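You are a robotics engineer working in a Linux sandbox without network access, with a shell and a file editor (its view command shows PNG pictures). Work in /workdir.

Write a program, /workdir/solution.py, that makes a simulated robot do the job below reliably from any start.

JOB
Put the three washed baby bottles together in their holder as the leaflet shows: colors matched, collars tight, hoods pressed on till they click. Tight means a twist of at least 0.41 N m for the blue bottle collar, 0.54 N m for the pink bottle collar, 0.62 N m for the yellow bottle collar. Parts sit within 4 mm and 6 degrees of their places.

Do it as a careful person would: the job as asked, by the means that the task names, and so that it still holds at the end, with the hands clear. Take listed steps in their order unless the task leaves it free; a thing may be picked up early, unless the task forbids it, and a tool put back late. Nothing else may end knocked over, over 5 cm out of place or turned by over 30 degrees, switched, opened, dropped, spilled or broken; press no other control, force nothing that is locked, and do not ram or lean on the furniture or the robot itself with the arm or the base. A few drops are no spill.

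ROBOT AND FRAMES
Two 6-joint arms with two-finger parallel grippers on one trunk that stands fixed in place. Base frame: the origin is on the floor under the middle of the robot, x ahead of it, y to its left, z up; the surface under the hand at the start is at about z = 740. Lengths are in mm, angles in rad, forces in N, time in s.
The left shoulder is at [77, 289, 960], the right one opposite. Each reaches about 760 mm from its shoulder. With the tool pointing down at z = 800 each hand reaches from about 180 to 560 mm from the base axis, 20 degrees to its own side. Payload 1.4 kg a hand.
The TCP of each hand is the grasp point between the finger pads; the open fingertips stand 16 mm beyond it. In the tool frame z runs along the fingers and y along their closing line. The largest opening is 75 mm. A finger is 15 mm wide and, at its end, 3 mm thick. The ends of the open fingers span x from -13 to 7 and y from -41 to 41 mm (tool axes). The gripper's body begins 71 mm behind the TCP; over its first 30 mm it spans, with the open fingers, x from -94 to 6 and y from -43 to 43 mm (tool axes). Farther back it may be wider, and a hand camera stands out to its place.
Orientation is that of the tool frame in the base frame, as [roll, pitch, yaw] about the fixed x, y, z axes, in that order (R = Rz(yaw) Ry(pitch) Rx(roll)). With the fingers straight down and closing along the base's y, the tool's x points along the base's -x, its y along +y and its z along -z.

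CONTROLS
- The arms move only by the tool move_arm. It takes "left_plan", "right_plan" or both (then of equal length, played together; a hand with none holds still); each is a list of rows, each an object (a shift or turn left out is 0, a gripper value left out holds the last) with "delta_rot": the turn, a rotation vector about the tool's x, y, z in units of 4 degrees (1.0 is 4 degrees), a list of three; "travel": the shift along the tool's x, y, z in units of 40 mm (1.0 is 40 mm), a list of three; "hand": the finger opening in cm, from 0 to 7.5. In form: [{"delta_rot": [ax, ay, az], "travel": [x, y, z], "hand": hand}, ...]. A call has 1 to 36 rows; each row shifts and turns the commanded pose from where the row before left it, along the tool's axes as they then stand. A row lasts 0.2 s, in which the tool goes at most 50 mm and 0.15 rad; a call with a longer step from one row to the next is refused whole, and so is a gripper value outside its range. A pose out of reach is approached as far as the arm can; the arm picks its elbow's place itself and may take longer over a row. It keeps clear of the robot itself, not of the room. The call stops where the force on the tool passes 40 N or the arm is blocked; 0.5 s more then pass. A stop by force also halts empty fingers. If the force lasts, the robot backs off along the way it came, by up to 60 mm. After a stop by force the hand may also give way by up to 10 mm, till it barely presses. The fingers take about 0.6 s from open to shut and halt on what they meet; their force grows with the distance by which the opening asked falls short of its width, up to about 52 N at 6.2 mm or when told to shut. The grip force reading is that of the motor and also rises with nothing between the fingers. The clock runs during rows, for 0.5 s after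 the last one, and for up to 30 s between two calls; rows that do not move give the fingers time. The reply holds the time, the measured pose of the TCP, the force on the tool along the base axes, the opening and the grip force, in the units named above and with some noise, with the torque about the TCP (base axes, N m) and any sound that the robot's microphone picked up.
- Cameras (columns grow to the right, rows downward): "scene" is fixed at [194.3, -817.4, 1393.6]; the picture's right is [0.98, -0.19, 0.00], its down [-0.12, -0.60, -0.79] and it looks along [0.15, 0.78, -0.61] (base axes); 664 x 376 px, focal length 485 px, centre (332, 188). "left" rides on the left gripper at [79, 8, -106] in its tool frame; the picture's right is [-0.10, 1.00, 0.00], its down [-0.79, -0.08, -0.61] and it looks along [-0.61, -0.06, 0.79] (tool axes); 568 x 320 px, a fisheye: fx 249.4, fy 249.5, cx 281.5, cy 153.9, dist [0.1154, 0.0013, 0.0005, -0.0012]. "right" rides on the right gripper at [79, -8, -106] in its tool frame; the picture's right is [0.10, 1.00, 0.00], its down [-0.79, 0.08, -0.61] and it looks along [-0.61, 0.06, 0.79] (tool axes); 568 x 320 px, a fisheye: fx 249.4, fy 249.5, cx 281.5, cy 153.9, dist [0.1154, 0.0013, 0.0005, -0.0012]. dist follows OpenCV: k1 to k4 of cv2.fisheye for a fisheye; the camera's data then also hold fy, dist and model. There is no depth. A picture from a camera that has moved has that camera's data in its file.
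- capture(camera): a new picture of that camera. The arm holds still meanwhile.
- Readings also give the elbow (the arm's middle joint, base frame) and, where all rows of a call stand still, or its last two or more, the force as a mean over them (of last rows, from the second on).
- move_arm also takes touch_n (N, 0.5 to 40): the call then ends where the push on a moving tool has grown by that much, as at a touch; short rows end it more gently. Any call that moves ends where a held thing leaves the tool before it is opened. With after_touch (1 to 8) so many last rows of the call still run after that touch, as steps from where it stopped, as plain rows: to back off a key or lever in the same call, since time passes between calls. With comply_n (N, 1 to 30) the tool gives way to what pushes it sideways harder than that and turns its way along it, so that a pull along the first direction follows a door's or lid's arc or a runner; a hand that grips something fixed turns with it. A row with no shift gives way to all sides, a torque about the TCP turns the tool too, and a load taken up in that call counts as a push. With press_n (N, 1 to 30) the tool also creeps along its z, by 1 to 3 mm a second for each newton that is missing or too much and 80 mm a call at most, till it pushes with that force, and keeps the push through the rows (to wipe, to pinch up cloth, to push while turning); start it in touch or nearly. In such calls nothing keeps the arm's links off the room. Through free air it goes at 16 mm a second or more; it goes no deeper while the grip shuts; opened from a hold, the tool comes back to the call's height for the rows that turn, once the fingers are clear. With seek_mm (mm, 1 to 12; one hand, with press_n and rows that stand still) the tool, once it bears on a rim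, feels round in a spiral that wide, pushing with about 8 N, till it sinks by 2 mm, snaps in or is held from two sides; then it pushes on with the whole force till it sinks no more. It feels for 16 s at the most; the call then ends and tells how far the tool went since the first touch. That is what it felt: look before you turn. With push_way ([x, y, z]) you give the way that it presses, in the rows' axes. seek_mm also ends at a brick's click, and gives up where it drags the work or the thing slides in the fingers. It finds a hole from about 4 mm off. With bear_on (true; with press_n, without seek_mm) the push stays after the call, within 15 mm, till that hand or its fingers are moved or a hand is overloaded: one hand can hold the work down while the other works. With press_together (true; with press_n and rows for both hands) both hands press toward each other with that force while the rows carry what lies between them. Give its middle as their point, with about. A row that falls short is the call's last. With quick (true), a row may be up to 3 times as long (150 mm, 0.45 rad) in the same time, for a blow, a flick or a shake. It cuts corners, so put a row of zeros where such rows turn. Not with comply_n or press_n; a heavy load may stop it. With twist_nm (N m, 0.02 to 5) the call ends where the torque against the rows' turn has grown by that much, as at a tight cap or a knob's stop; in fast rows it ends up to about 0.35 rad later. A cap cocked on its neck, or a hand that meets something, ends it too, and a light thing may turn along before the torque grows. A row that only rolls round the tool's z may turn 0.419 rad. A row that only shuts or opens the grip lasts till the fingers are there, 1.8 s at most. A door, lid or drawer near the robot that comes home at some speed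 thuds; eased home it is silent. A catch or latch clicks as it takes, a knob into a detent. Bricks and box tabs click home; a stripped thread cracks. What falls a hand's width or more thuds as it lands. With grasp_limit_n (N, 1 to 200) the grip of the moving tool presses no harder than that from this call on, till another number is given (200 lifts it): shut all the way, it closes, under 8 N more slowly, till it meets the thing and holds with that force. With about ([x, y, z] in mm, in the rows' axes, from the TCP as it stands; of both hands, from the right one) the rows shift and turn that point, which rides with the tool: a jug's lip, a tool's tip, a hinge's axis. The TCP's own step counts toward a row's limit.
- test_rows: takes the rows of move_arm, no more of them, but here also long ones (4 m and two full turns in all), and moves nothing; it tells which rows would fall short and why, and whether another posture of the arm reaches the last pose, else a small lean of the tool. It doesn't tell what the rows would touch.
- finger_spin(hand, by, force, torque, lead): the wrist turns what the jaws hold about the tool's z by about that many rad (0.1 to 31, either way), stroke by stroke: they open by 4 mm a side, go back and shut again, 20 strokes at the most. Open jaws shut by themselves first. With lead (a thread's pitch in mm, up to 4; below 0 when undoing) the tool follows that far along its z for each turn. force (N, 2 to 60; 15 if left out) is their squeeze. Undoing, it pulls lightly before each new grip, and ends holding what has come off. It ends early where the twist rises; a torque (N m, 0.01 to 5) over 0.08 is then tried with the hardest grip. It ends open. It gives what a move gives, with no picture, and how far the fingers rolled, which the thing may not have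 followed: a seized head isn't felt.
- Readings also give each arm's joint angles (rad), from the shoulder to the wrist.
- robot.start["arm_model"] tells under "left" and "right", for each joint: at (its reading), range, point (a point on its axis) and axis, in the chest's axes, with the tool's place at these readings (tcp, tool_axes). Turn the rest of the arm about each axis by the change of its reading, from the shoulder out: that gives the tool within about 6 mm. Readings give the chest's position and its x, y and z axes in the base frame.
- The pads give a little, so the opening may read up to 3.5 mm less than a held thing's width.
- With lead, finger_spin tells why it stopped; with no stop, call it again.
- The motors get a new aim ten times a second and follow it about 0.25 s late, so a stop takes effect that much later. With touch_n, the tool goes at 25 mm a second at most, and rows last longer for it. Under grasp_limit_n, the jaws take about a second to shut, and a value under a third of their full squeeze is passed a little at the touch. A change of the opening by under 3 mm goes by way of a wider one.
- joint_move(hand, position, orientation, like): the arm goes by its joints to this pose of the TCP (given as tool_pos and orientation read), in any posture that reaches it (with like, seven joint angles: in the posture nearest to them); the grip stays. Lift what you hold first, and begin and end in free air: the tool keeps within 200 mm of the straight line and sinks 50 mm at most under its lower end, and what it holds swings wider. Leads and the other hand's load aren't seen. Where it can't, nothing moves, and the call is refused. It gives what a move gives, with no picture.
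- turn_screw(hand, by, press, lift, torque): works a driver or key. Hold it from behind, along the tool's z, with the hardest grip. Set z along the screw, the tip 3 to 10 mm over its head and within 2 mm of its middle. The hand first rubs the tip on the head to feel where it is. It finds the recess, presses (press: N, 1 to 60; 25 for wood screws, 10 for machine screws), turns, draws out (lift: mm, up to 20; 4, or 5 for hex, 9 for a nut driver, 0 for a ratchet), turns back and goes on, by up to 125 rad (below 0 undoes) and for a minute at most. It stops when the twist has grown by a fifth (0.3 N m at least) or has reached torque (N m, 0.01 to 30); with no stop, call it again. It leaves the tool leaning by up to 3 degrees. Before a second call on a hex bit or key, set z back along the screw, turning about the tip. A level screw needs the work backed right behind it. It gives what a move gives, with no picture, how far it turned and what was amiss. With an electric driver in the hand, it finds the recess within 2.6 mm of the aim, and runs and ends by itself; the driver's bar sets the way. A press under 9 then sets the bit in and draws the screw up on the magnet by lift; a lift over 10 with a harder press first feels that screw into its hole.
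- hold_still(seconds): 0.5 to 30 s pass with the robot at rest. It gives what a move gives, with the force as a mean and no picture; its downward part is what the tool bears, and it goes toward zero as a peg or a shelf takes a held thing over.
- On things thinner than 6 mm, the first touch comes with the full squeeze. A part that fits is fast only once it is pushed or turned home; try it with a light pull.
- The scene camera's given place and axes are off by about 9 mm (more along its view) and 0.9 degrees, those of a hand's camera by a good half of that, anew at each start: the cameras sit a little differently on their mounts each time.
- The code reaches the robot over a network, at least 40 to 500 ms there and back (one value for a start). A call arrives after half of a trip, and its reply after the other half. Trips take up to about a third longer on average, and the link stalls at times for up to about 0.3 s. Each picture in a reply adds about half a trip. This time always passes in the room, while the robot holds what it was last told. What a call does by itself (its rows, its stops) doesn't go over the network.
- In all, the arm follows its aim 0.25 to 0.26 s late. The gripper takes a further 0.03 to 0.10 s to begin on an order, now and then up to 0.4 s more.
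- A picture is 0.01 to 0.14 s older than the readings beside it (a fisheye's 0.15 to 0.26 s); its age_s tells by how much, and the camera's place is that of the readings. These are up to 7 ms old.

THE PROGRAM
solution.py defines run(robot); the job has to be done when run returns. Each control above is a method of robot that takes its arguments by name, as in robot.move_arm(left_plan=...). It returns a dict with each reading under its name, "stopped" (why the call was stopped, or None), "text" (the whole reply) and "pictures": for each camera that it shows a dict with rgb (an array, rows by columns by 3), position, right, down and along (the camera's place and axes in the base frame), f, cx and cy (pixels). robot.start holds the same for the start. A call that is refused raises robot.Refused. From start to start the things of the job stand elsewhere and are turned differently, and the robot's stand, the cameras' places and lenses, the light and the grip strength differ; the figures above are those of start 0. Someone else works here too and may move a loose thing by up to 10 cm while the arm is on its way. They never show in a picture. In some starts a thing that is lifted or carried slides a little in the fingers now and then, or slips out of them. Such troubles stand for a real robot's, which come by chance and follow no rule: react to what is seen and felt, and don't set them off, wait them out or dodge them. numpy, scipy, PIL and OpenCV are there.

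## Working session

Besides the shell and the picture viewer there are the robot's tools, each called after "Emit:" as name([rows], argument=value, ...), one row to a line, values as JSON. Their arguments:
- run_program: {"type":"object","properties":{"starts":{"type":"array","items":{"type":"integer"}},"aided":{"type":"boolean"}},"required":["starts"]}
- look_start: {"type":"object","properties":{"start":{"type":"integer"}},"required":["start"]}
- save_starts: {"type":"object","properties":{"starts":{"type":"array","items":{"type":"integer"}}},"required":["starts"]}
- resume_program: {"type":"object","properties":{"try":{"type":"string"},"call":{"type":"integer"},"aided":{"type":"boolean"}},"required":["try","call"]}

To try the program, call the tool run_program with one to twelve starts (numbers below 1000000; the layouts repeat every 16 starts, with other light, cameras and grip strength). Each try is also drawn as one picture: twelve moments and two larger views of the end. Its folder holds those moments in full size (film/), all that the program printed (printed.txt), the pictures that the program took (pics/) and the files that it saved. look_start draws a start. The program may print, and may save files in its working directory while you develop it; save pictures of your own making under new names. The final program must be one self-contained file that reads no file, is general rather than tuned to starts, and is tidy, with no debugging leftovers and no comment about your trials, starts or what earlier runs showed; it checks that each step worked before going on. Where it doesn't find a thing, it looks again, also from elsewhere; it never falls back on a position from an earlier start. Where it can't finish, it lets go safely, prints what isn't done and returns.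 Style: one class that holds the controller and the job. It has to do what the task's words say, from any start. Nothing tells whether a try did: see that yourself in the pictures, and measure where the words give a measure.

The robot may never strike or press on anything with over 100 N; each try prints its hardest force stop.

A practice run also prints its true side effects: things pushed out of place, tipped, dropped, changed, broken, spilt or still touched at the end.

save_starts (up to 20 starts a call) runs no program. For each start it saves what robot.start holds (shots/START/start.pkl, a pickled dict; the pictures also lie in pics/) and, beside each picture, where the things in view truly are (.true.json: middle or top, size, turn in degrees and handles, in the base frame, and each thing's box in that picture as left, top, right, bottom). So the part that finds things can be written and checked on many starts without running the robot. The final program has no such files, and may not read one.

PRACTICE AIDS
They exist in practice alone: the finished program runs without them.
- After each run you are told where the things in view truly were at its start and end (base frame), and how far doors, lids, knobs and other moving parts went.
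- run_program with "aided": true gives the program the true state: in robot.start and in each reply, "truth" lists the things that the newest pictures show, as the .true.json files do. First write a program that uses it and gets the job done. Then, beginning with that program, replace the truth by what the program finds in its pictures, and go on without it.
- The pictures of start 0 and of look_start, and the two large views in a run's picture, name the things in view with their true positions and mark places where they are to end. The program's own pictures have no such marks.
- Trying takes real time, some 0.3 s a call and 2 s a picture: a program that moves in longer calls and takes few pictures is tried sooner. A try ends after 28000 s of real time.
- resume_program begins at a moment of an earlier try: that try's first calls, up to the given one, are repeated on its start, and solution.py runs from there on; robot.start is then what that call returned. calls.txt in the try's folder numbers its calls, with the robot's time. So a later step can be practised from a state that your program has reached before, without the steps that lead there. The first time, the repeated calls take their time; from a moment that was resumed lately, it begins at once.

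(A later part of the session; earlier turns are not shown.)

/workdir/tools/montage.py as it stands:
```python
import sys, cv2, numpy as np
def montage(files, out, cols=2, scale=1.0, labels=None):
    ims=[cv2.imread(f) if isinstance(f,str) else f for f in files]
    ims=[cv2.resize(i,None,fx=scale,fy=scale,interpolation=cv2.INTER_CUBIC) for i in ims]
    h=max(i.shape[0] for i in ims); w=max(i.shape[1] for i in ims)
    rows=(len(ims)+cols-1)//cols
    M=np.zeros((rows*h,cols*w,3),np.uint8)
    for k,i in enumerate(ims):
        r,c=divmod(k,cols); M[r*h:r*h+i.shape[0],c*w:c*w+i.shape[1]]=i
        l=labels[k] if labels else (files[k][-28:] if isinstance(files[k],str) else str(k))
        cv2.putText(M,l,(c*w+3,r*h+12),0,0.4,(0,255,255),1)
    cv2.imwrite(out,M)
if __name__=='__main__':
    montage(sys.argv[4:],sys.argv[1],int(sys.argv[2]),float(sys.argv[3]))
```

View /workdir/view/a.png

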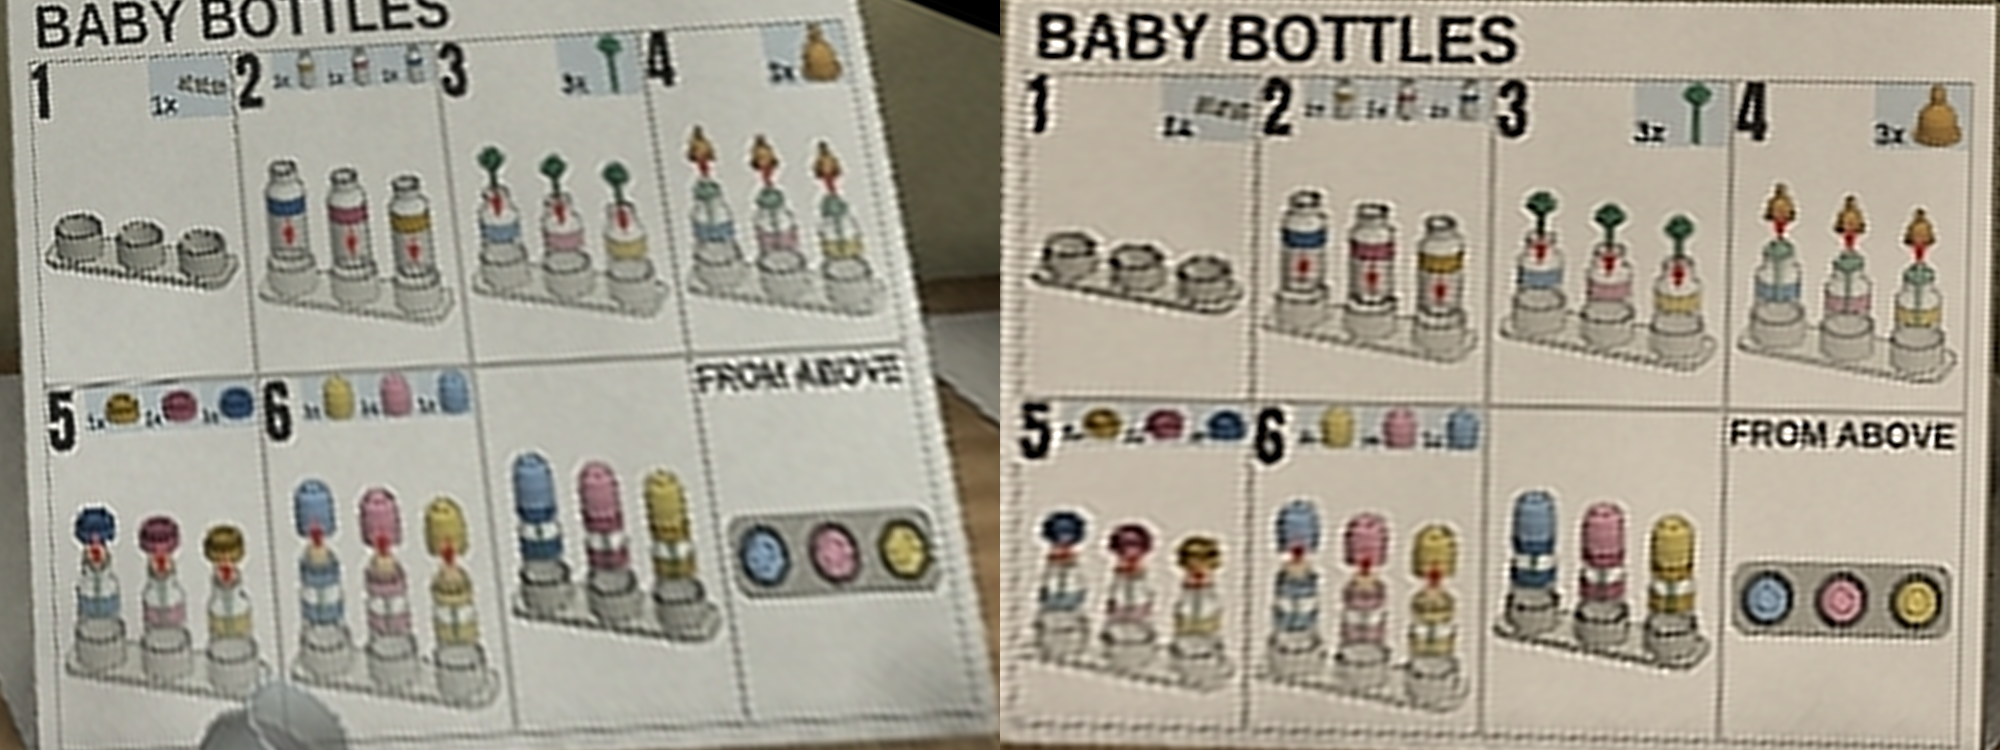

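View /workdir/view/b.png

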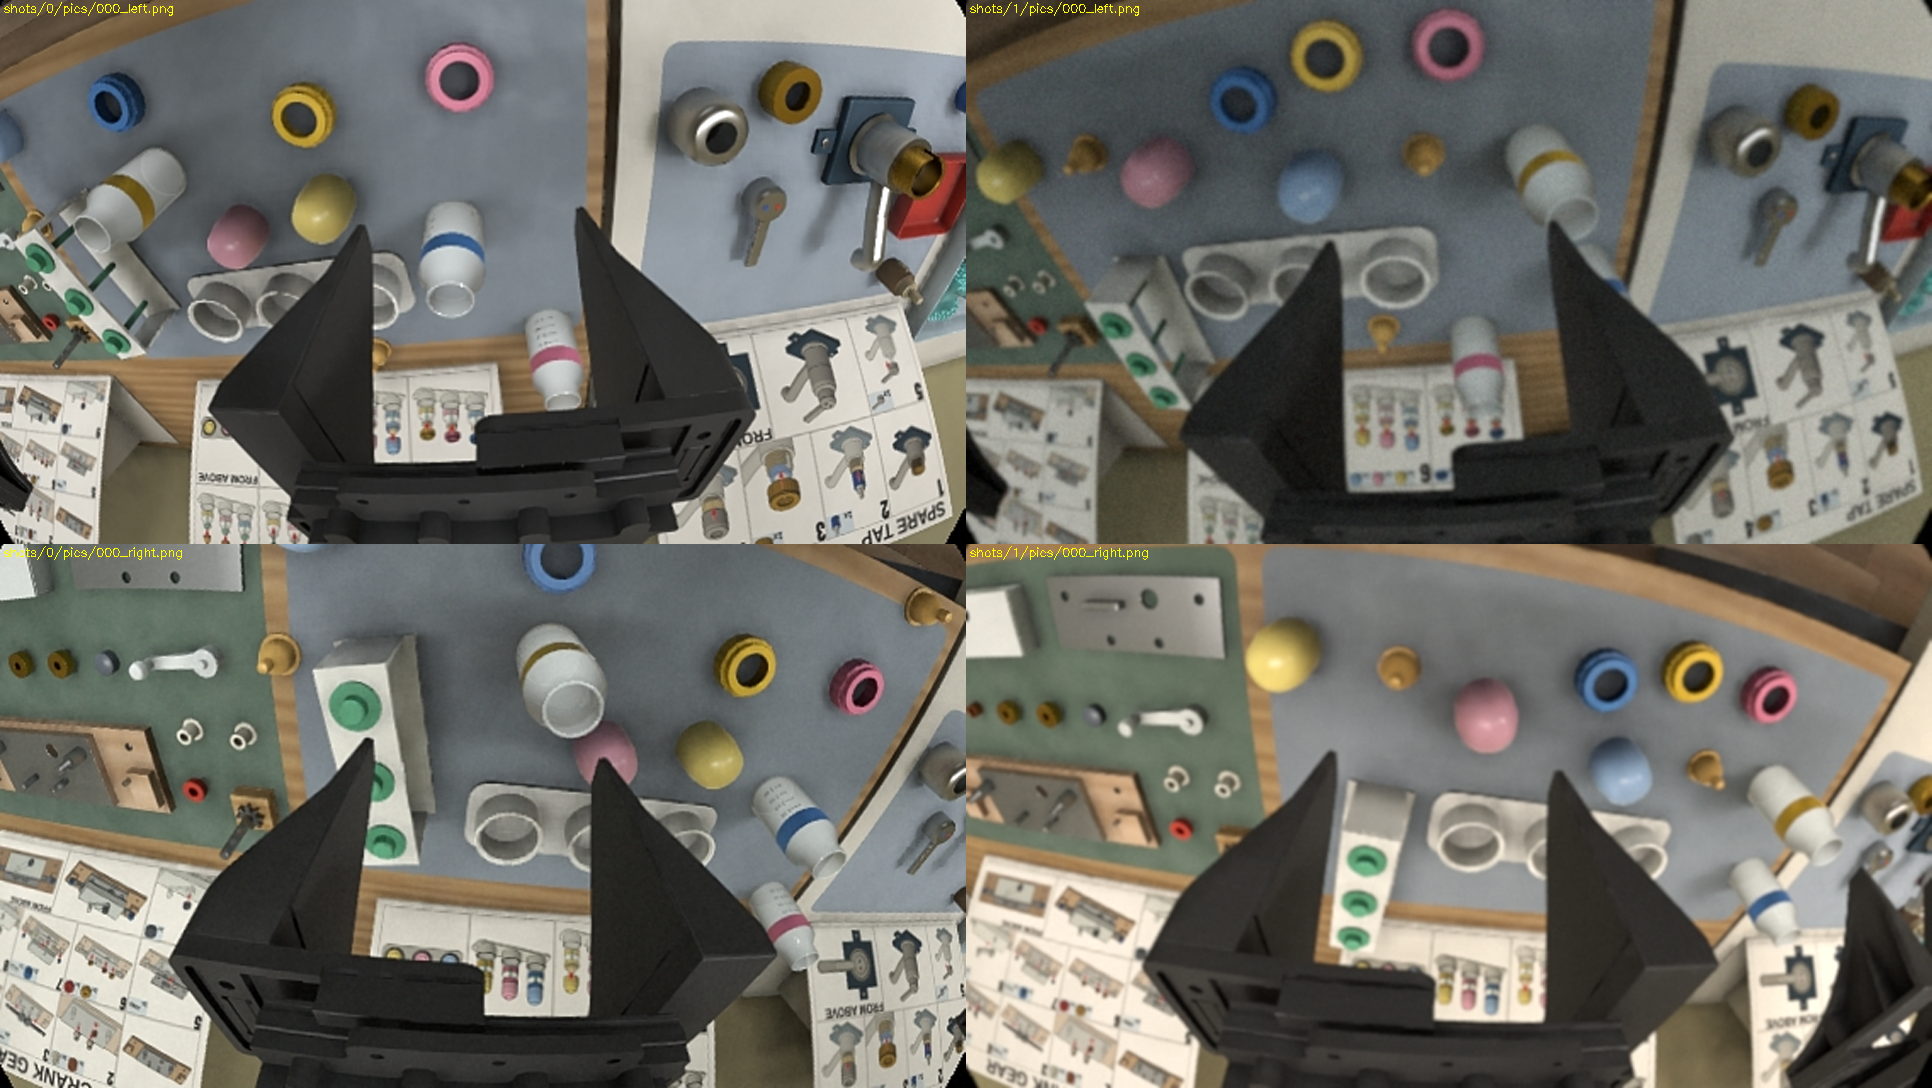

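```bash
cd /workdir; cat > solution.py <<'E'
import numpy as np, pickle, time, os, sys
from scipy.spatial.transform import Rotation as Rot
LOG=[]
def run(robot):
    print(os.getcwd(), sys.version, os.path.exists('/workdir/tools'), os.cpu_count(), [a for a in dir(robot) if not a.startswith('_')])
    def call(name,**k):
        t=time.time()
        try: r=getattr(robot,name)(**k)
        except robot.Refused as e:
            print('refused',e); return None
        LOG.append((name,k,r))
        print(name, round(time.time()-t,2), list(r.get('pictures',{})), r.get('right_tool_pos'), r.get('right_orientation'), r.get('right_contact_force'), r.get('stopped'))
        return r
    LOG.append(('start',{},robot.start))
    z=lambda n:[{}]*n
    r=call('move_arm',right_plan=[{'travel':[0,0,0]}]*2); print(r['text']); print(r.keys())
    for i in range(2): call('move_arm',right_plan=[{'travel':[0,0,0]}]*2)
    call('move_arm',right_plan=[{'travel':[0,0,-.5]}]*2)
    call('move_arm',right_plan=[{'travel':[0,0,0]}]*2)
    call('move_arm',right_plan=[{'travel':[0,0,.5]}]*2)
    call('move_arm',right_plan=[{'travel':[-.5,0,0]}]*4)
    call('move_arm',right_plan=[{'travel':[0,.05,0]}]*1)
    call('move_arm',right_plan=[{'travel':[0,.05,0]}]*1)
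    call('move_arm',right_plan=[{'travel':[0,.05,0]}]*1)
    call('move_arm',right_plan=[{'travel':[0,-.05,0]}]*1)
    call('move_arm',right_plan=[{'travel':[0,-.05,0]}]*1)
    r=call('hold_still',seconds=0.5); print(r['text'])
    r=call('capture',camera='right'); print(r['text']); print(r.keys())
    r=call('test_rows',right_plan=[{'travel':[-10,0,0]}]); print(r)
    r=call('move_arm',right_plan=[{'hand':0}]); print(r['text'])
    r=call('joint_move',hand='right',position=[350,-200,1000],orientation=[3.1416,-0.6,3.1416]); print(r and r['text'])
    r=call('capture',camera='right')
    r=call('joint_move',hand='right',position=[450,-100,1000],orientation=[3.1416,1.2,3.1416]); print(r and r['text'])
    r=call('capture',camera='right')
    pickle.dump(LOG,open('log.pkl','wb'))
E
```

```text
(no output)
```

Emit:
run_program(starts=[0], aided=true)

```text
start 0: the program ran to its end; ended at 17 s after 20 calls; force stops 0; side effects: none; picture: runs/003_start0/film.png
truly, at the start (base frame, mm): bottle holder middle [501.0, -95.0, 758.0], turned -89.0 degrees; blue baby bottle middle [439.0, 88.0, 792.0], turned -38.0 degrees; bottle vent middle [370.0, -307.0, 789.0], turned -80.0 degrees; bottle nipple middle [220.0, 149.0, 758.0], turned 20.0 degrees; pink baby bottle middle [583.0, 171.0, 792.0], turned -73.0 degrees; bottle vent middle [427.0, -298.0, 789.0], turned -80.0 degrees; bottle nipple middle [597.0, -29.0, 758.0], turned 174.0 degrees; yellow baby bottle middle [342.0, -176.0, 792.0], turned 7.0 degrees; bottle vent middle [484.0, -288.0, 789.0], turned -80.0 degrees; bottle nipple middle [363.0, -389.0, 758.0], turned 122.0 degrees; blue bottle collar middle [268.0, -185.0, 750.0], turned -93.0 degrees; blue bottle hood middle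 [257.0, -358.0, 764.0], turned -27.0 degrees; pink bottle collar middle [308.0, 111.0, 750.0], turned -109.0 degrees; pink bottle hood middle [414.0, -114.0, 764.0], turned 4.0 degrees; yellow bottle collar middle [317.0, -15.0, 750.0], turned -86.0 degrees; yellow bottle hood middle [398.0, -20.0, 764.0], turned -25.0 degrees
truly, at the end (base frame, mm): bottle holder middle [501.0, -95.0, 758.0], turned -89.0 degrees; blue baby bottle middle [439.0, 88.0, 792.0], turned -38.0 degrees; bottle vent middle [370.0, -307.0, 789.0], turned -80.0 degrees; bottle nipple middle [220.0, 149.0, 758.0], turned 20.0 degrees; pink baby bottle middle [583.0, 171.0, 792.0], turned -73.0 degrees; bottle vent middle [427.0, -298.0, 789.0], turned -80.0 degrees; bottle nipple middle [597.0, -29.0, 758.0], turned 174.0 degrees; yellow baby bottle middle [342.0, -176.0, 792.0], turned 7.0 degrees; bottle vent middle [484.0, -288.0, 789.0], turned -80.0 degrees; bottle nipple middle [363.0, -389.0, 758.0], turned 122.0 degrees; blue bottle collar middle [268.0, -185.0, 750.0], turned -93.0 degrees; blue bottle hood middle [257.0, -358.0, 764.0], turned -27.0 degrees; pink bottle collar middle [308.0, 111.0, 750.0], turned -109.0 degrees; pink bottle hood middle [414.0, -114.0, 764.0], turned 4.0 degrees; yellow bottle collar middle [317.0, -15.0, 750.0], turned -86.0 degrees; yellow bottle hood middle [398.0, -20.0, 764.0], turned -25.0 degrees
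40.0, 788.0]}, {'name': 'pink bottle collar', 'centre': [308.0, 111.0, 750.0], 'size': [49.0, 49.0, 20.0], 'yaw': -109.0, 'tilt': 0, 'foot_top_z': [740.0, 760.0]}, {'name': 'pink bottle hood', 'centre': [414.0, -114.0, 764.0], 'size': [48.0, 48.0, 48.0], 'yaw': 4.0, 'tilt': 0, 'foot_top_z': [740.0, 788.0]}, {'name': 'yellow bottle collar', 'centre': [317.0, -15.0, 750.0], 'size': [49.0, 49.0, 20.0], 'yaw': -86.0, 'tilt': 0, 'foot_top_z': [740.0, 760.0]}, {'name': 'yellow bottle hood', 'centre': [398.0, -20.0, 764.0], 'size': [48.0, 48.0, 48.0], 'yaw': -25.0, 'tilt': 0, 'foot_top_z': [740.0, 788.0]}], 'pictures': {}}
move_arm 0.65 [] [405.5, -222.2, 961.6] [3.129, 0.018, 3.14] [-1.0, -0.4, -0.1] None
time_s: 14.9
left_tool_pos: [316.8, 113.1, 959.2]
left_orientation: [3.138, 0.01, 3.142]
left_contact_force: [-0.9, -0.1, -0.9]
left_mean force: [0.18, -0.08, -0.02]
left_moment: [-0.02, 0.01, 0.01]
left_gripper_width: 75.1
left_finger_force: 0.0
left_joint angles: [0.56, 0.311, 0.0, 1.546, 1.278, 1.58, 0.56]
left_elbow: [145.0, 246.1, 1211.1]
right_tool_pos: [405.5, -222.2, 961.6]
right_orientation: [3.129, 0.018, 3.14]
right_contact_force: [-1.0, -0.4, -0.1]
right_mean force: [-0.15, 0.42, -0.01]
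right_moment: [-0.04, -0.05, -0.04]
right_gripper_width: 0.0
right_finger_force: 40.0
right_joint angles: [0.194, 0.473, 0.0, 1.307, 1.342, 1.562, 0.195]
right_elbow: [197.9, -273.0, 1195.1]
right joints allow a turn about the tool's z of: [1.92, -2.269]
chest position: [0.0, -0.1, 960.1]
chest axes: [[1.0, 0.0, 0.0], [0.0, 1.0, 0.0], [0.0, 0.0, 1.0]]
refused it found no way there; nothing moved
None
capture 1.23 ['right'] None None None None
joint_move 0.81 [] [452.1, -99.2, 997.8] [-3.122, 1.185, -3.121] [6.1, 2.8, 1.4] None
time_s: 16.7
left_tool_pos: [316.7, 113.0, 959.2]
left_orientation: [3.138, 0.01, 3.142]
left_contact_force: [-0.8, -0.2, -0.7]
left_moment: [0.0, 0.04, 0.02]
left_gripper_width: 75.1
left_finger_force: 0.1
left_joint angles: [0.562, 0.311, 0.0, 1.546, 1.278, 1.58, 0.56]
left_elbow: [145.0, 246.1, 1211.1]
right_tool_pos: [452.1, -99.2, 997.8]
right_orientation: [-3.122, 1.185, -3.121]
right_contact_force: [6.1, 2.8, 1.4]
right_moment: [-0.01, 0.13, 0.04]
right_gripper_width: 0.0
right_finger_force: 39.9
right_joint angles: [0.668, 0.01, 0.0, 2.161, -0.122, 2.182, 0.281]
right_elbow: [78.0, -286.0, 1224.1]
chest position: [0.0, -0.1, 960.1]
chest axes: [[1.0, 0.0, 0.0], [0.0, 1.0, 0.0], [0.0, 0.0, 1.0]]
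capture 1.2 ['right'] None None None None
```

```bash
cd /workdir; ls runs/003_start0 runs/003_start0/*/; cut -c1-230 runs/003_start0/printed.txt | grep -v '^left_\|^chest' | head -80; cat runs/003_start0/calls.txt | head -8
```

```text
runs/003_start0:
calls.txt
film
film.png
log.pkl
pics
printed.txt
solution.py

runs/003_start0/film/:
00_0s.png
01_0s.png
02_5s.png
03_5s.png
04_5s.png
05_10s.png
06_10s.png
07_17s.png
08_17s.png
09_17s.png
10_17s.png
11_17s.png

runs/003_start0/pics/:
000_left.json
000_left.png
000_right.json
000_right.png
000_scene.json
000_scene.png
016_right.json
016_right.png
020_right.json
020_right.png
023_right.json
023_right.png
/workdir/runs/003_start0 3.13.15 (main, Aug  5 2026, 12:25:43) [GCC 15.3.0] True 2 ['Refused', 'start']
move_arm 0.56 [] [325.2, -225.3, 959.1] [3.131, 0.007, 3.141] [1.3, -0.3, -0.3] None
time_s: 1.0
right_tool_pos: [325.2, -225.3, 959.1]
right_orientation: [3.131, 0.007, 3.141]
right_contact_force: [1.3, -0.3, -0.3]
right_mean force: [-0.02, -0.05, 0.12]
right_moment: [0.01, 0.0, -0.02]
right_gripper_width: 75.1
right_finger_force: 0.0
right_joint angles: [0.234, 0.169, 0.0, 1.724, 1.241, 1.562, 0.234]
right_elbow: [123.2, -284.9, 1219.8]
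right joints allow a turn about the tool's z of: [1.92, -2.443]
dict_keys(['stopped', 'text', 'time_s', 'left_tool_pos', 'left_orientation', 'left_contact_force', 'left_mean force', 'left_moment', 'left_gripper_width', 'left_finger_force', 'left_joint angles', 'left_elbow', 'right_tool_pos', '
move_arm 0.52 [] [325.2, -225.3, 959.1] [3.131, 0.007, 3.141] [-0.1, -0.5, 0.2] None
move_arm 0.52 [] [325.2, -225.3, 959.1] [3.131, 0.007, 3.141] [-0.9, -0.3, 0.2] None
move_arm 0.56 [] [323.5, -225.9, 995.9] [3.133, -0.002, 3.139] [-6.3, -1.1, -5.3] None
move_arm 0.54 [] [324.2, -226.0, 996.5] [3.133, 0.002, 3.14] [-2.0, 0.3, -2.7] None
move_arm 1.11 [] [325.9, -224.2, 962.0] [3.131, 0.01, -3.142] [2.4, 0.0, 3.3] None
move_arm 0.74 [] [402.9, -222.8, 961.3] [3.13, 0.016, 3.14] [-7.6, -1.1, -3.6] None
move_arm 0.46 [] [404.3, -222.1, 960.9] [3.131, 0.016, 3.14] [-7.0, -0.5, -2.5] None
move_arm 0.48 [] [404.2, -221.0, 961.1] [3.13, 0.016, -3.14] [-6.1, -2.0, -2.2] None
move_arm 0.46 [] [404.9, -220.1, 961.5] [3.13, 0.017, -3.14] [-4.8, -1.8, -2.3] None
move_arm 0.95 [] [404.8, -221.8, 961.5] [3.129, 0.016, 3.14] [-1.7, 0.0, -1.4] None
move_arm 0.47 [] [405.1, -221.7, 961.4] [3.129, 0.016, 3.14] [-3.7, -0.7, -1.3] None
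hold_still 0.57 [] [405.2, -221.7, 961.4] [3.129, 0.016, 3.14] [-4.9, -0.2, -1.6] None
time_s: 13.2
right_tool_pos: [405.2, -221.7, 961.4]
right_orientation: [3.129, 0.016, 3.14]
right_contact_force: [-4.9, -0.2, -1.6]
right_mean force: [-4.04, -0.37, -1.32]
right_moment: [0.02, -0.05, -0.05]
right_gripper_width: 75.1
right_finger_force: 0.1
right_joint angles: [0.195, 0.473, 0.0, 1.307, 1.342, 1.562, 0.195]
right_elbow: [197.9, -273.0, 1195.1]
capture 1.49 ['right'] None None None None
taken
dict_keys(['stopped', 'text', 'taken', 'truth', 'pictures'])
test_rows 0.28 [] None None None None
{'stopped': None, 'text': 'right hand would fall short: row 1 (row 1: joint 4 at its end (1 is at the shoulder); short by 341.0 mm and 0.0 rad; no clear posture reaches the last pose from here)', 'right hand would fall short': 'ro
move_arm 0.65 [] [405.5, -222.2, 961.6] [3.129, 0.018, 3.14] [-1.0, -0.4, -0.1] None
time_s: 14.9
right_tool_pos: [405.5, -222.2, 961.6]
right_orientation: [3.129, 0.018, 3.14]
right_contact_force: [-1.0, -0.4, -0.1]
right_mean force: [-0.15, 0.42, -0.01]
right_moment: [-0.04, -0.05, -0.04]
right_gripper_width: 0.0
right_finger_force: 40.0
right_joint angles: [0.194, 0.473, 0.0, 1.307, 1.342, 1.562, 0.195]
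right_elbow: [197.9, -273.0, 1195.1]
right joints allow a turn about the tool's z of: [1.92, -2.269]
refused it found no way there; nothing moved
None
capture 1.23 ['right'] None None None None
joint_move 0.81 [] [452.1, -99.2, 997.8] [-3.122, 1.185, -3.121] [6.1, 2.8, 1.4] None
time_s: 16.7
right_tool_pos: [452.1, -99.2, 997.8]
right_orientation: [-3.122, 1.185, -3.121]
right_contact_force: [6.1, 2.8, 1.4]
right_moment: [-0.01, 0.13, 0.04]
right_gripper_width: 0.0
right_finger_force: 39.9
right_joint angles: [0.668, 0.01, 0.0, 2.161, -0.122, 2.182, 0.281]
right_elbow: [78.0, -286.0, 1224.1]
capture 1.2 ['right'] None None None None
1 1.0 s move_arm
2 2.1 s move_arm
3 3.1 s move_arm
4 4.2 s move_arm
5 5.2 s move_arm
6 6.3 s move_arm
7 7.7 s move_arm
8 8.6 s move_arm
```

View /workdir/runs/003_start0/film.png

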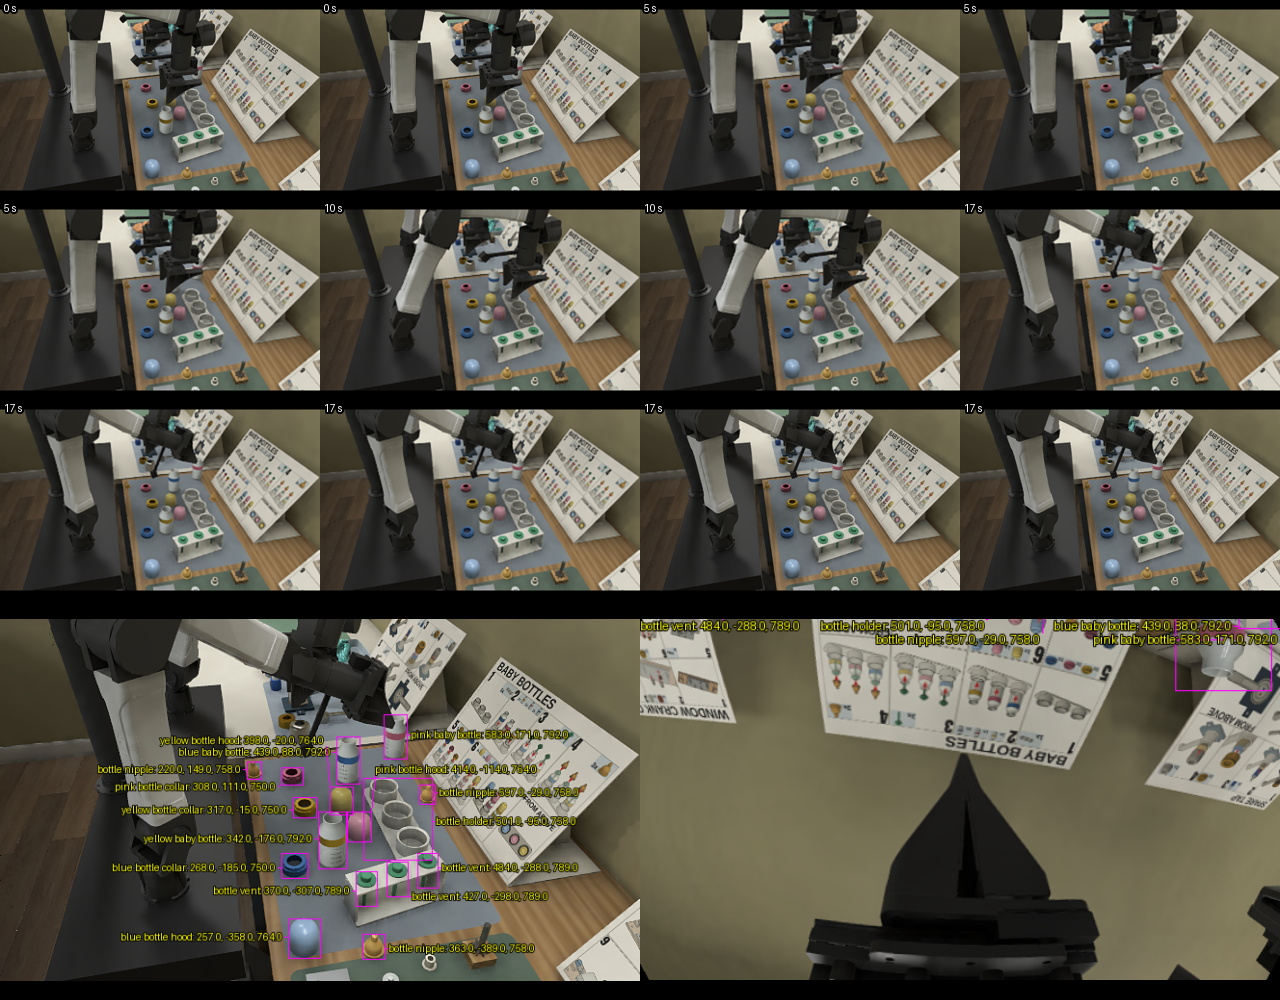

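```bash
cd /workdir; cat > tools/lib.py <<'E'
import numpy as np, pickle, json, cv2, time
from scipy.spatial.transform import Rotation as Rot
np.set_printoptions(precision=2,suppress=True,linewidth=170)
def rv(v): return Rot.from_rotvec(v).as_matrix()
def lg(R): return Rot.from_matrix(R).as_rotvec()
def T(R,p):
    M=np.eye(4); M[:3,:3]=R; M[:3,3]=p; return M
inv=np.linalg.inv
def unit(v): v=np.asarray(v,float); return v/np.linalg.norm(v,axis=-1,keepdims=True)
def pose(r,h): return T(Rot.from_euler('xyz',r[h+'_orientation']).as_matrix(),r[h+'_tool_pos'])
def down(p,yaw=0,tilt=0):
    return T(rv([0,0,yaw])@rv([0,-tilt,0])@np.diag([-1.,1,-1]),p)
def campose(p):
    U,_,V=np.linalg.svd(np.array([p['right'],p['down'],p['along']]).T)
    return T(U@V,p['position'])
J=[0,1,3,4,5,6]
class Arm:
    def __init__(s,start,h):
        m=start['arm_model'][h]; c=np.array(start['chest position'])
        s.at=np.array(m['at'])[J]; s.rng=np.array(m['range'])[J]; s.pt=np.array(m['point'])[J]+c; s.ax=unit(np.array(m['axis'])[J])
        U,_,V=np.linalg.svd(np.array(m['tool_axes']).T); s.M=T(U@V,np.array(m['tcp'])+c)
    def fk(s,q,full=False):
        A=np.eye(4); P=[];X=[]
        for i in range(6):
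            P.append(A[:3,:3]@s.pt[i]+A[:3,3]); X.append(A[:3,:3]@s.ax[i])
            R=rv(s.ax[i]*(q[i]-s.at[i])); A=A@T(R,s.pt[i]-R@s.pt[i])
        return (A@s.M,np.array(P),np.array(X)) if full else A@s.M
    def ik(s,G,q=None):
        q=np.array(s.at if q is None else q,float)
        for it in range(40):
            M,P,X=s.fk(q,True)
            e=np.r_[G[:3,3]-M[:3,3],200*lg(G[:3,:3]@M[:3,:3].T)]
            if np.linalg.norm(e)<.05: return q
            Jm=np.vstack([np.cross(X,M[:3,3]-P).T,200*X.T])
            d=np.linalg.solve(Jm.T@Jm+10*np.eye(6),Jm.T@e); d*=min(1,.4/abs(d).max())
            q=np.clip(q+d,s.rng[:,0]+.05,s.rng[:,1]-.05)
        return None
def project(pic,C,P):
    X=(np.asarray(P,float)-C[:3,3])@C[:3,:3]
    if 'dist' in pic:
        r=np.hypot(X[...,0],X[...,1])+1e-9; t=np.arctan2(r,X[...,2]); k=pic['dist']; t2=t*t
        d=t*(1+t2*(k[0]+t2*(k[1]+t2*(k[2]+t2*k[3]))))/r
        return np.stack([pic['cx']+pic['f']*d*X[...,0],pic['cy']+pic['fy']*d*X[...,1]],-1)
    return np.stack([pic['cx']+pic['f']*X[...,0]/X[...,2],pic['cy']+pic['f']*X[...,1]/X[...,2]],-1)
def rays(pic,uv):
    uv=np.asarray(uv,float); x=(uv[...,0]-pic['cx'])/pic['f']; y=(uv[...,1]-pic['cy'])/pic.get('fy',pic['f'])
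    if 'dist' not in pic: return unit(np.stack([x,y,np.ones_like(x)],-1))
    d=np.hypot(x,y)+1e-9; k=pic['dist']; t=d.copy()
    for _ in range(8):
        t2=t*t; t=t-(t*(1+t2*(k[0]+t2*(k[1]+t2*(k[2]+t2*k[3]))))-d)/(1+t2*(3*k[0]+t2*(5*k[1]+t2*(7*k[2]+9*t2*k[3]))))
    return np.stack([np.sin(t)*x/d,np.sin(t)*y/d,np.cos(t)],-1)
class Bot:
    def __init__(s,robot):
        s.robot=robot; s.r=robot.start; s.log=[('start',{},robot.start)]
        s.cmd={h:pose(s.r,h) for h in('left','right')}; s.shots=[]
    def call(s,name,**k):
        r=getattr(s.robot,name)(**k); s.log.append((name,k,r))
        if 'left_tool_pos' in r: s.r=r
        return r
    def rows(s,A,B,step=40,turn=.13,n=1):
        w=lg(A[:3,:3].T@B[:3,:3]); d=B[:3,3]-A[:3,3]
        n=int(max(n,np.ceil(np.linalg.norm(d)/step),np.ceil(np.linalg.norm(w)/turn)))
        return [{'delta_rot':list(np.degrees(w/n)/4),'travel':list((A[:3,:3]@rv(w*i/n)).T@d/n/40)} for i in range(n)]
    def go(s,h,*goals,step=40,turn=.13,rest=1,**k):
        rows=[]
        for G in goals: rows+=s.rows(s.cmd[h],G,step,turn); s.cmd[h]=G.copy()
        rows+=[{'travel':[0,0,0]}]*rest
        while rows:
            r=s.call('move_arm',**{h+'_plan':rows[:36]},**k); rows=rows[36:]
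            if r['stopped']: print('stopped',r['stopped']); s.cmd[h]=pose(r,h); break
        return r
    def hand(s,h,w,n=1,**k): return s.call('move_arm',**{h+'_plan':[{'hand':w/10}]*n},**k)
    def shot(s,c,tag=''):
        r=s.call('capture',camera=c); p=r['pictures'][c]
        p=dict(p,cam=c,read={k:v for k,v in s.r.items() if k not in('pictures','text','truth','arm_model')},truth=r.get('truth'),tag=tag,cmd=s.cmd.get(c))
        s.shots.append(p); return p
    def save(s): pickle.dump(dict(start=s.robot.start,shots=s.shots,log=[(n,k,{a:b for a,b in r.items() if a!='pictures'}) for n,k,r in s.log]),open('log.pkl','wb'))
def truth(s):
    D={}
    for c in ['scene','left','right']:
        for t in json.load(open(f'/workdir/shots/{s}/pics/000_{c}.true.json'))['things']: D[(t['name'],tuple(t['centre']))]=t
    return [D[k] for k in sorted(D)]
E
cat > /tmp/a.py <<'E'
import sys; sys.path.insert(0,'/workdir/tools')
from lib import *
st=pickle.load(open('shots/0/start.pkl','rb'))
L=pickle.load(open('runs/003_start0/log.pkl','rb'))
A={h:Arm(st,h) for h in('left','right')}
for n,k,r in L[-4:]:
    if 'right_tool_pos' in r:
        M=A['right'].fk(np.array(r['right_joint angles'])[J]); P=pose(r,'right'); print(M[:3,3]-P[:3,3],np.degrees(lg(M[:3,:3].T@P[:3,:3])))
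for h in A:
    M,P,X=A[h].fk(np.array([0,0,np.pi/2,0,np.pi/2,0]),True); print(h,M,P,X,sep='\n')
for s in range(4):
    st=pickle.load(open(f'shots/{s}/start.pkl','rb'))
    for h in A:
        p=st['pictures'][h]; X=inv(pose(st,h))@campose(p); print(s,h,X[:3,3],np.degrees(lg(X[:3,:3])),p['f'],p['cx'],p['cy'],p['dist']*100)
B={'left':np.array([60,300]),'right':np.array([60,-300])}
for s in range(16):
    th=truth(s); H=[t for t in th if 'holder' in t['name']][0]; a=np.radians(H['yaw']); u=np.array([np.cos(a),np.sin(a)]); u*=np.sign(u[1])
    cups=[np.array(H['centre'][:2])+84*k*u for k in(1,0,-1)]
    f=lambda p:'%d/%d'%tuple(np.linalg.norm(np.array(p[:2])-B[h]) for h in B)
    print(s,'cups',[f(c) for c in cups],*[k[:3]+' '+' '.join(f(t['centre']) for t in th if k in t['name']) for k in('baby','vent','nipple')])
E
python3 /tmp/a.py
```

```text
[-0.08  0.17  0.36] [-0.01 -0.02  0.04]
[-0.02 -0.33 -0.06] [ 0.03 -0.03  0.01]
left
[[  -0.      0.      1.    565.24]
 [  -0.      1.     -0.    299.87]
 [  -1.     -0.     -0.   1240.1 ]
 [   0.      0.      0.      1.  ]]
[[  60.    299.9   919.2 ]
 [  80.    299.84  960.1 ]
 [  80.    299.83 1224.1 ]
 [ 324.99  299.85 1284.06]
 [ 398.95  299.85 1323.61]
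 [ 434.29  299.85 1284.07]]
[[ 0.  0. -1.]
 [ 0.  1.  0.]
 [ 0.  1. -0.]
 [ 0.  1.  0.]
 [ 0.  0.  1.]
 [-1.  0.  0.]]
right
[[   0.     -0.      1.    565.27]
 [   0.      1.      0.   -300.05]
 [  -1.      0.      0.   1240.12]
 [   0.      0.      0.      1.  ]]
[[  60.   -300.1   919.2 ]
 [  79.96 -300.03  960.1 ]
 [  79.94 -300.12 1224.14]
 [ 325.03 -300.08 1284.1 ]
 [ 398.97 -300.08 1323.56]
 [ 434.24 -300.06 1284.06]]
[[ 0.  0.  1.]
 [-0.  1.  0.]
 [-0.  1.  0.]
 [-0.  1.  0.]
 [ 0. -0. -1.]
 [ 1.  0.  0.]]
0 left [  78.24    7.41 -106.46] [-28.46 -31.38  91.78] 249.4 281.5 153.9 [11.54  0.13  0.05 -0.12]
0 right [  80.56   -7.53 -105.75] [-30.53 -27.7   81.03] 249.4 281.5 153.9 [11.54  0.13  0.05 -0.12]
1 left [  79.54    8.42 -106.52] [-28.3  -31.31  91.86] 249.4 281.5 153.9 [11.54  0.13  0.05 -0.12]
1 right [  79.51   -8.53 -105.63] [-30.46 -27.73  81.21] 249.4 281.5 153.9 [11.54  0.13  0.05 -0.12]
2 left [  78.71    8.06 -106.7 ] [-28.34 -31.39  91.8 ] 249.4 281.5 153.9 [11.54  0.13  0.05 -0.12]
2 right [  80.18   -8.07 -105.65] [-30.56 -27.74  81.07] 249.4 281.5 153.9 [11.54  0.13  0.05 -0.12]
3 left [  80.98    7.59 -106.34] [-28.57 -31.32  91.79] 249.4 281.5 153.9 [11.54  0.13  0.05 -0.12]
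3 right [  78.31   -7.36 -105.58] [-30.63 -27.64  81.13] 249.4 281.5 153.9 [11.54  0.13  0.05 -0.12]
0 cups ['538/526', '592/486', '652/458'] bab 434/542 538/703 553/308 ven 681/310 701/367 724/424 nip 220/476 752/315 629/601
1 cups ['487/629', '520/572', '563/523'] bab 485/788 577/761 359/670 ven 618/472 666/524 713/577 nip 517/348 371/588 580/681
2 cups ['688/604', '739/580', '795/568'] bab 616/430 592/687 478/527 ven 878/524 908/579 941/635 nip 799/360 405/548 653/668
3 cups ['514/503', '566/457', '625/423'] bab 351/617 532/631 437/577 ven 735/360 744/412 758/466 nip 284/423 355/376 642/578
4 cups ['413/722', '412/648', '427/577'] bab 537/666 583/872 302/626 ven 529/388 566/441 605/495 nip 277/432 203/566 239/679
5 cups ['536/619', '582/578', '636/547'] bab 339/668 575/799 448/716 ven 686/412 722/470 759/528 nip 380/360 461/535 489/673
6 cups ['571/692', '608/650', '654/616'] bab 457/606 476/698 308/597 ven 758/448 794/506 834/564 nip 438/366 519/509 699/849
7 cups ['499/551', '557/514', '620/490'] bab 339/703 449/646 344/536 ven 668/383 704/440 744/498 nip 472/386 423/499 441/702
8 cups ['618/616', '663/580', '715/555'] bab 608/695 365/576 512/688 ven 814/477 849/534 886/592 nip 680/379 505/579 700/677
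9 cups ['475/637', '544/627', '616/627'] bab 660/905 581/806 476/745 ven 686/481 730/537 776/594 nip 449/389 364/593 657/416
10 cups ['526/594', '573/552', '628/520'] bab 466/713 556/750 353/601 ven 691/442 717/500 748/558 nip 397/532 465/513 662/622
11 cups ['561/707', '575/645', '600/589'] bab 415/664 550/794 318/694 ven 637/482 686/534 736/586 nip 286/517 512/399 447/569
12 cups ['549/562', '599/522', '655/492'] bab 398/581 545/721 291/589 ven 730/437 773/494 819/551 nip 383/333 572/252 613/666
13 cups ['482/627', '518/573', '564/527'] bab 401/672 493/724 200/622 ven 634/383 666/441 702/499 nip 227/509 387/581 574/847
14 cups ['530/631', '567/581', '614/541'] bab 403/592 512/718 356/659 ven 636/420 689/465 743/512 nip 257/607 566/360 605/704
15 cups ['584/682', '630/649', '683/626'] bab 465/558 541/747 463/675 ven 630/440 672/495 716/551 nip 367/682 498/491 434/715
```

```bash
cd /workdir; cat > solution.py <<'E'
import sys; sys.path.insert(0,'/workdir/tools')
from lib import *
def run(robot):
    b=Bot(robot); A={h:Arm(robot.start,h) for h in('left','right')}
    rng=np.random.default_rng(1)
    S={'left':1,'right':-1}
    try:
        for h in A: b.shot(h); b.go(h,down([280,420*S[h],1000],0.4*S[h]))
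        b.shot('scene')
        for h in A:
            n=0; s=S[h]
            while n<30:
                p=[rng.uniform(250,600),s*rng.uniform(-120,300),rng.uniform(905,1010)]
                az=np.arctan2(p[1]-300*s,p[0]-60)
                tilt=rng.uniform(-.1,.7); G=down(p,az+rng.uniform(-.8,.8),tilt)@T(rv([rng.uniform(-.1,.1),0,0]),[0,0,0])
                if (G@[79,0,-106,1])[2]<930 or A[h].ik(G) is None or np.linalg.norm(G[:3,3]-b.cmd[h][:3,3])>200: continue
                b.go(h,G,rest=3); b.shot(h); n+=1
                if n%10==0:
                    for d in ([0,0,8],[0,0,-8],[8,0,0],[0,8,0]):
                        G=G.copy(); G[:3,3]+=d; b.go(h,G,rest=3); b.shot(h,'small')
            for w in (60,45,30,15,0): b.hand(h,w,3); b.shot(h,'hand')
            b.hand(h,75)
            b.go(h,down([280,420*s,1000],0.4*s))
    finally: b.save()
E
```

```text
(no output)
```

Emit:
run_program(starts=[0,5], aided=true)

```text
start 0: the program ran to its end; ended at 230 s after 197 calls; force stops 0; side effects: none; picture: runs/004_start0/film.png
truly, at the start (base frame, mm): bottle holder middle [501.0, -95.0, 758.0], turned -89.0 degrees; blue baby bottle middle [439.0, 88.0, 792.0], turned -38.0 degrees; bottle vent middle [370.0, -307.0, 789.0], turned -80.0 degrees; bottle nipple middle [220.0, 149.0, 758.0], turned 20.0 degrees; pink baby bottle middle [583.0, 171.0, 792.0], turned -73.0 degrees; bottle vent middle [427.0, -298.0, 789.0], turned -80.0 degrees; bottle nipple middle [597.0, -29.0, 758.0], turned 174.0 degrees; yellow baby bottle middle [342.0, -176.0, 792.0], turned 7.0 degrees; bottle vent middle [484.0, -288.0, 789.0], turned -80.0 degrees; bottle nipple middle [363.0, -389.0, 758.0], turned 122.0 degrees; blue bottle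 collar middle [268.0, -185.0, 750.0], turned -93.0 degrees; blue bottle hood middle [257.0, -358.0, 764.0], turned -27.0 degrees; pink bottle collar middle [308.0, 111.0, 750.0], turned -109.0 degrees; pink bottle hood middle [414.0, -114.0, 764.0], turned 4.0 degrees; yellow bottle collar middle [317.0, -15.0, 750.0], turned -86.0 degrees; yellow bottle hood middle [398.0, -20.0, 764.0], turned -25.0 degrees
truly, at the end (base frame, mm): bottle holder middle [501.0, -95.0, 758.0], turned -89.0 degrees; blue baby bottle middle [439.0, 88.0, 792.0], turned -38.0 degrees; bottle vent middle [370.0, -307.0, 789.0], turned -80.0 degrees; bottle nipple middle [220.0, 149.0, 758.0], turned 20.0 degrees; pink baby bottle middle [583.0, 171.0, 792.0], turned -73.0 degrees; bottle vent middle [427.0, -298.0, 789.0], turned -80.0 degrees; bottle nipple middle [597.0, -29.0, 758.0], turned 174.0 degrees; yellow baby bottle middle [342.0, -176.0, 792.0], turned 7.0 degrees; bottle vent middle [484.0, -288.0, 789.0], turned -80.0 degrees; bottle nipple middle [363.0, -389.0, 758.0], turned 122.0 degrees; blue bottle collar middle [268.0, -185.0, 750.0], turned -93.0 degrees; blue bottle hood middle [257.0, -358.0, 764.0], turned -27.0 degrees; pink bottle collar middle [308.0, 111.0, 750.0], turned -109.0 degrees; pink bottle hood middle [414.0, -114.0, 764.0], turned 4.0 degrees; yellow bottle collar middle [317.0, -15.0, 750.0], turned -86.0 degrees; yellow bottle hood middle [398.0, -20.0, 764.0], turned -25.0 degrees

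start 5: the program ran to its end; ended at 206 s after 197 calls; force stops 0; side effects: none; picture: runs/004_start5/film.png
truly, at the start (base frame, mm): bottle holder middle [557.0, -4.0, 758.0], turned -85.0 degrees; blue baby bottle middle [399.0, 276.0, 792.0], turned 142.0 degrees; bottle vent middle [470.0, -251.0, 789.0], turned -88.0 degrees; bottle nipple middle [277.0, -12.0, 758.0], turned 4.0 degrees; pink baby bottle middle [634.0, 256.0, 792.0], turned -93.0 degrees; bottle vent middle [528.0, -250.0, 789.0], turned -88.0 degrees; bottle nipple middle [455.0, 62.0, 758.0], turned -2.0 degrees; yellow baby bottle middle [507.0, 260.0, 792.0], turned 18.0 degrees; bottle vent middle [586.0, -248.0, 789.0], turned -88.0 degrees; bottle nipple middle [534.0, 178.0, 758.0], turned -176.0 degrees; blue bottle collar middle [396.0, -26.0, 750.0], turned -90.0 degrees; blue bottle hood middle [372.0, -238.0, 764.0], turned 100.0 degrees; pink bottle collar middle [441.0, 152.0, 750.0], turned -109.0 degrees; pink bottle hood middle [426.0, -101.0, 764.0], turned 40.0 degrees; yellow bottle collar middle [364.0, 186.0, 750.0], turned -71.0 degrees; yellow bottle hood middle [284.0, -137.0, 764.0], turned 93.0 degrees
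truly, at the end (base frame, mm): bottle holder middle [557.0, -4.0, 758.0], turned -85.0 degrees; blue baby bottle middle [399.0, 276.0, 792.0], turned 142.0 degrees; bottle vent middle [470.0, -251.0, 789.0], turned -88.0 degrees; bottle nipple middle [277.0, -12.0, 758.0], turned 4.0 degrees; pink baby bottle middle [634.0, 256.0, 792.0], turned -93.0 degrees; bottle vent middle [528.0, -250.0, 789.0], turned -88.0 degrees; bottle nipple middle [455.0, 62.0, 758.0], turned -2.0 degrees; yellow baby bottle middle [507.0, 260.0, 792.0], turned 18.0 degrees; bottle vent middle [586.0, -248.0, 789.0], turned -88.0 degrees; bottle nipple middle [534.0, 178.0, 758.0], turned -176.0 degrees; blue bottle collar middle [396.0, -26.0, 750.0], turned -90.0 degrees; blue bottle hood middle [372.0, -238.0, 764.0], turned 100.0 degrees; pink bottle collar middle [441.0, 152.0, 750.0], turned -109.0 degrees; pink bottle hood middle [426.0, -101.0, 764.0], turned 40.0 degrees; yellow bottle collar middle [364.0, 186.0, 750.0], turned -71.0 degrees; yellow bottle hood middle [284.0, -137.0, 764.0], turned 93.0 degrees
```

```bash
cd /workdir; cat > /tmp/a.py <<'E'
import sys; sys.path.insert(0,'/workdir/tools')
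from lib import *
from montage import montage
D=pickle.load(open('runs/004_start0/log.pkl','rb'))
ims=[]
for p in D['shots'][3:90:7]:
    im=p['rgb'][...,::-1].copy(); C=campose(p)
    for t in truth(0):
        P=np.array(t['centre']); P[2]=t['foot_top_z'][1]
        uv=project(p,C,P)
        cv2.drawMarker(im,tuple(int(round(x)) for x in uv),(0,0,255),0,7)
    ims.append(im)
montage(ims[:12],'view/a.png',3,1.15)
print(len(D['shots']), D['shots'][5]['truth'][:2])
E
python3 /tmp/a.py
```

```text
97 [{'name': 'bottle holder', 'centre': [501.0, -95.0, 758.0], 'size': [256.0, 80.0, 36.0], 'yaw': -89.0, 'tilt': 0, 'foot_top_z': [740.0, 776.0]}, {'name': 'blue baby bottle', 'centre': [439.0, 88.0, 792.0], 'size': [52.0, 52.0, 105.0], 'yaw': -38.0, 'tilt': 0, 'foot_top_z': [740.0, 845.0]}]
```

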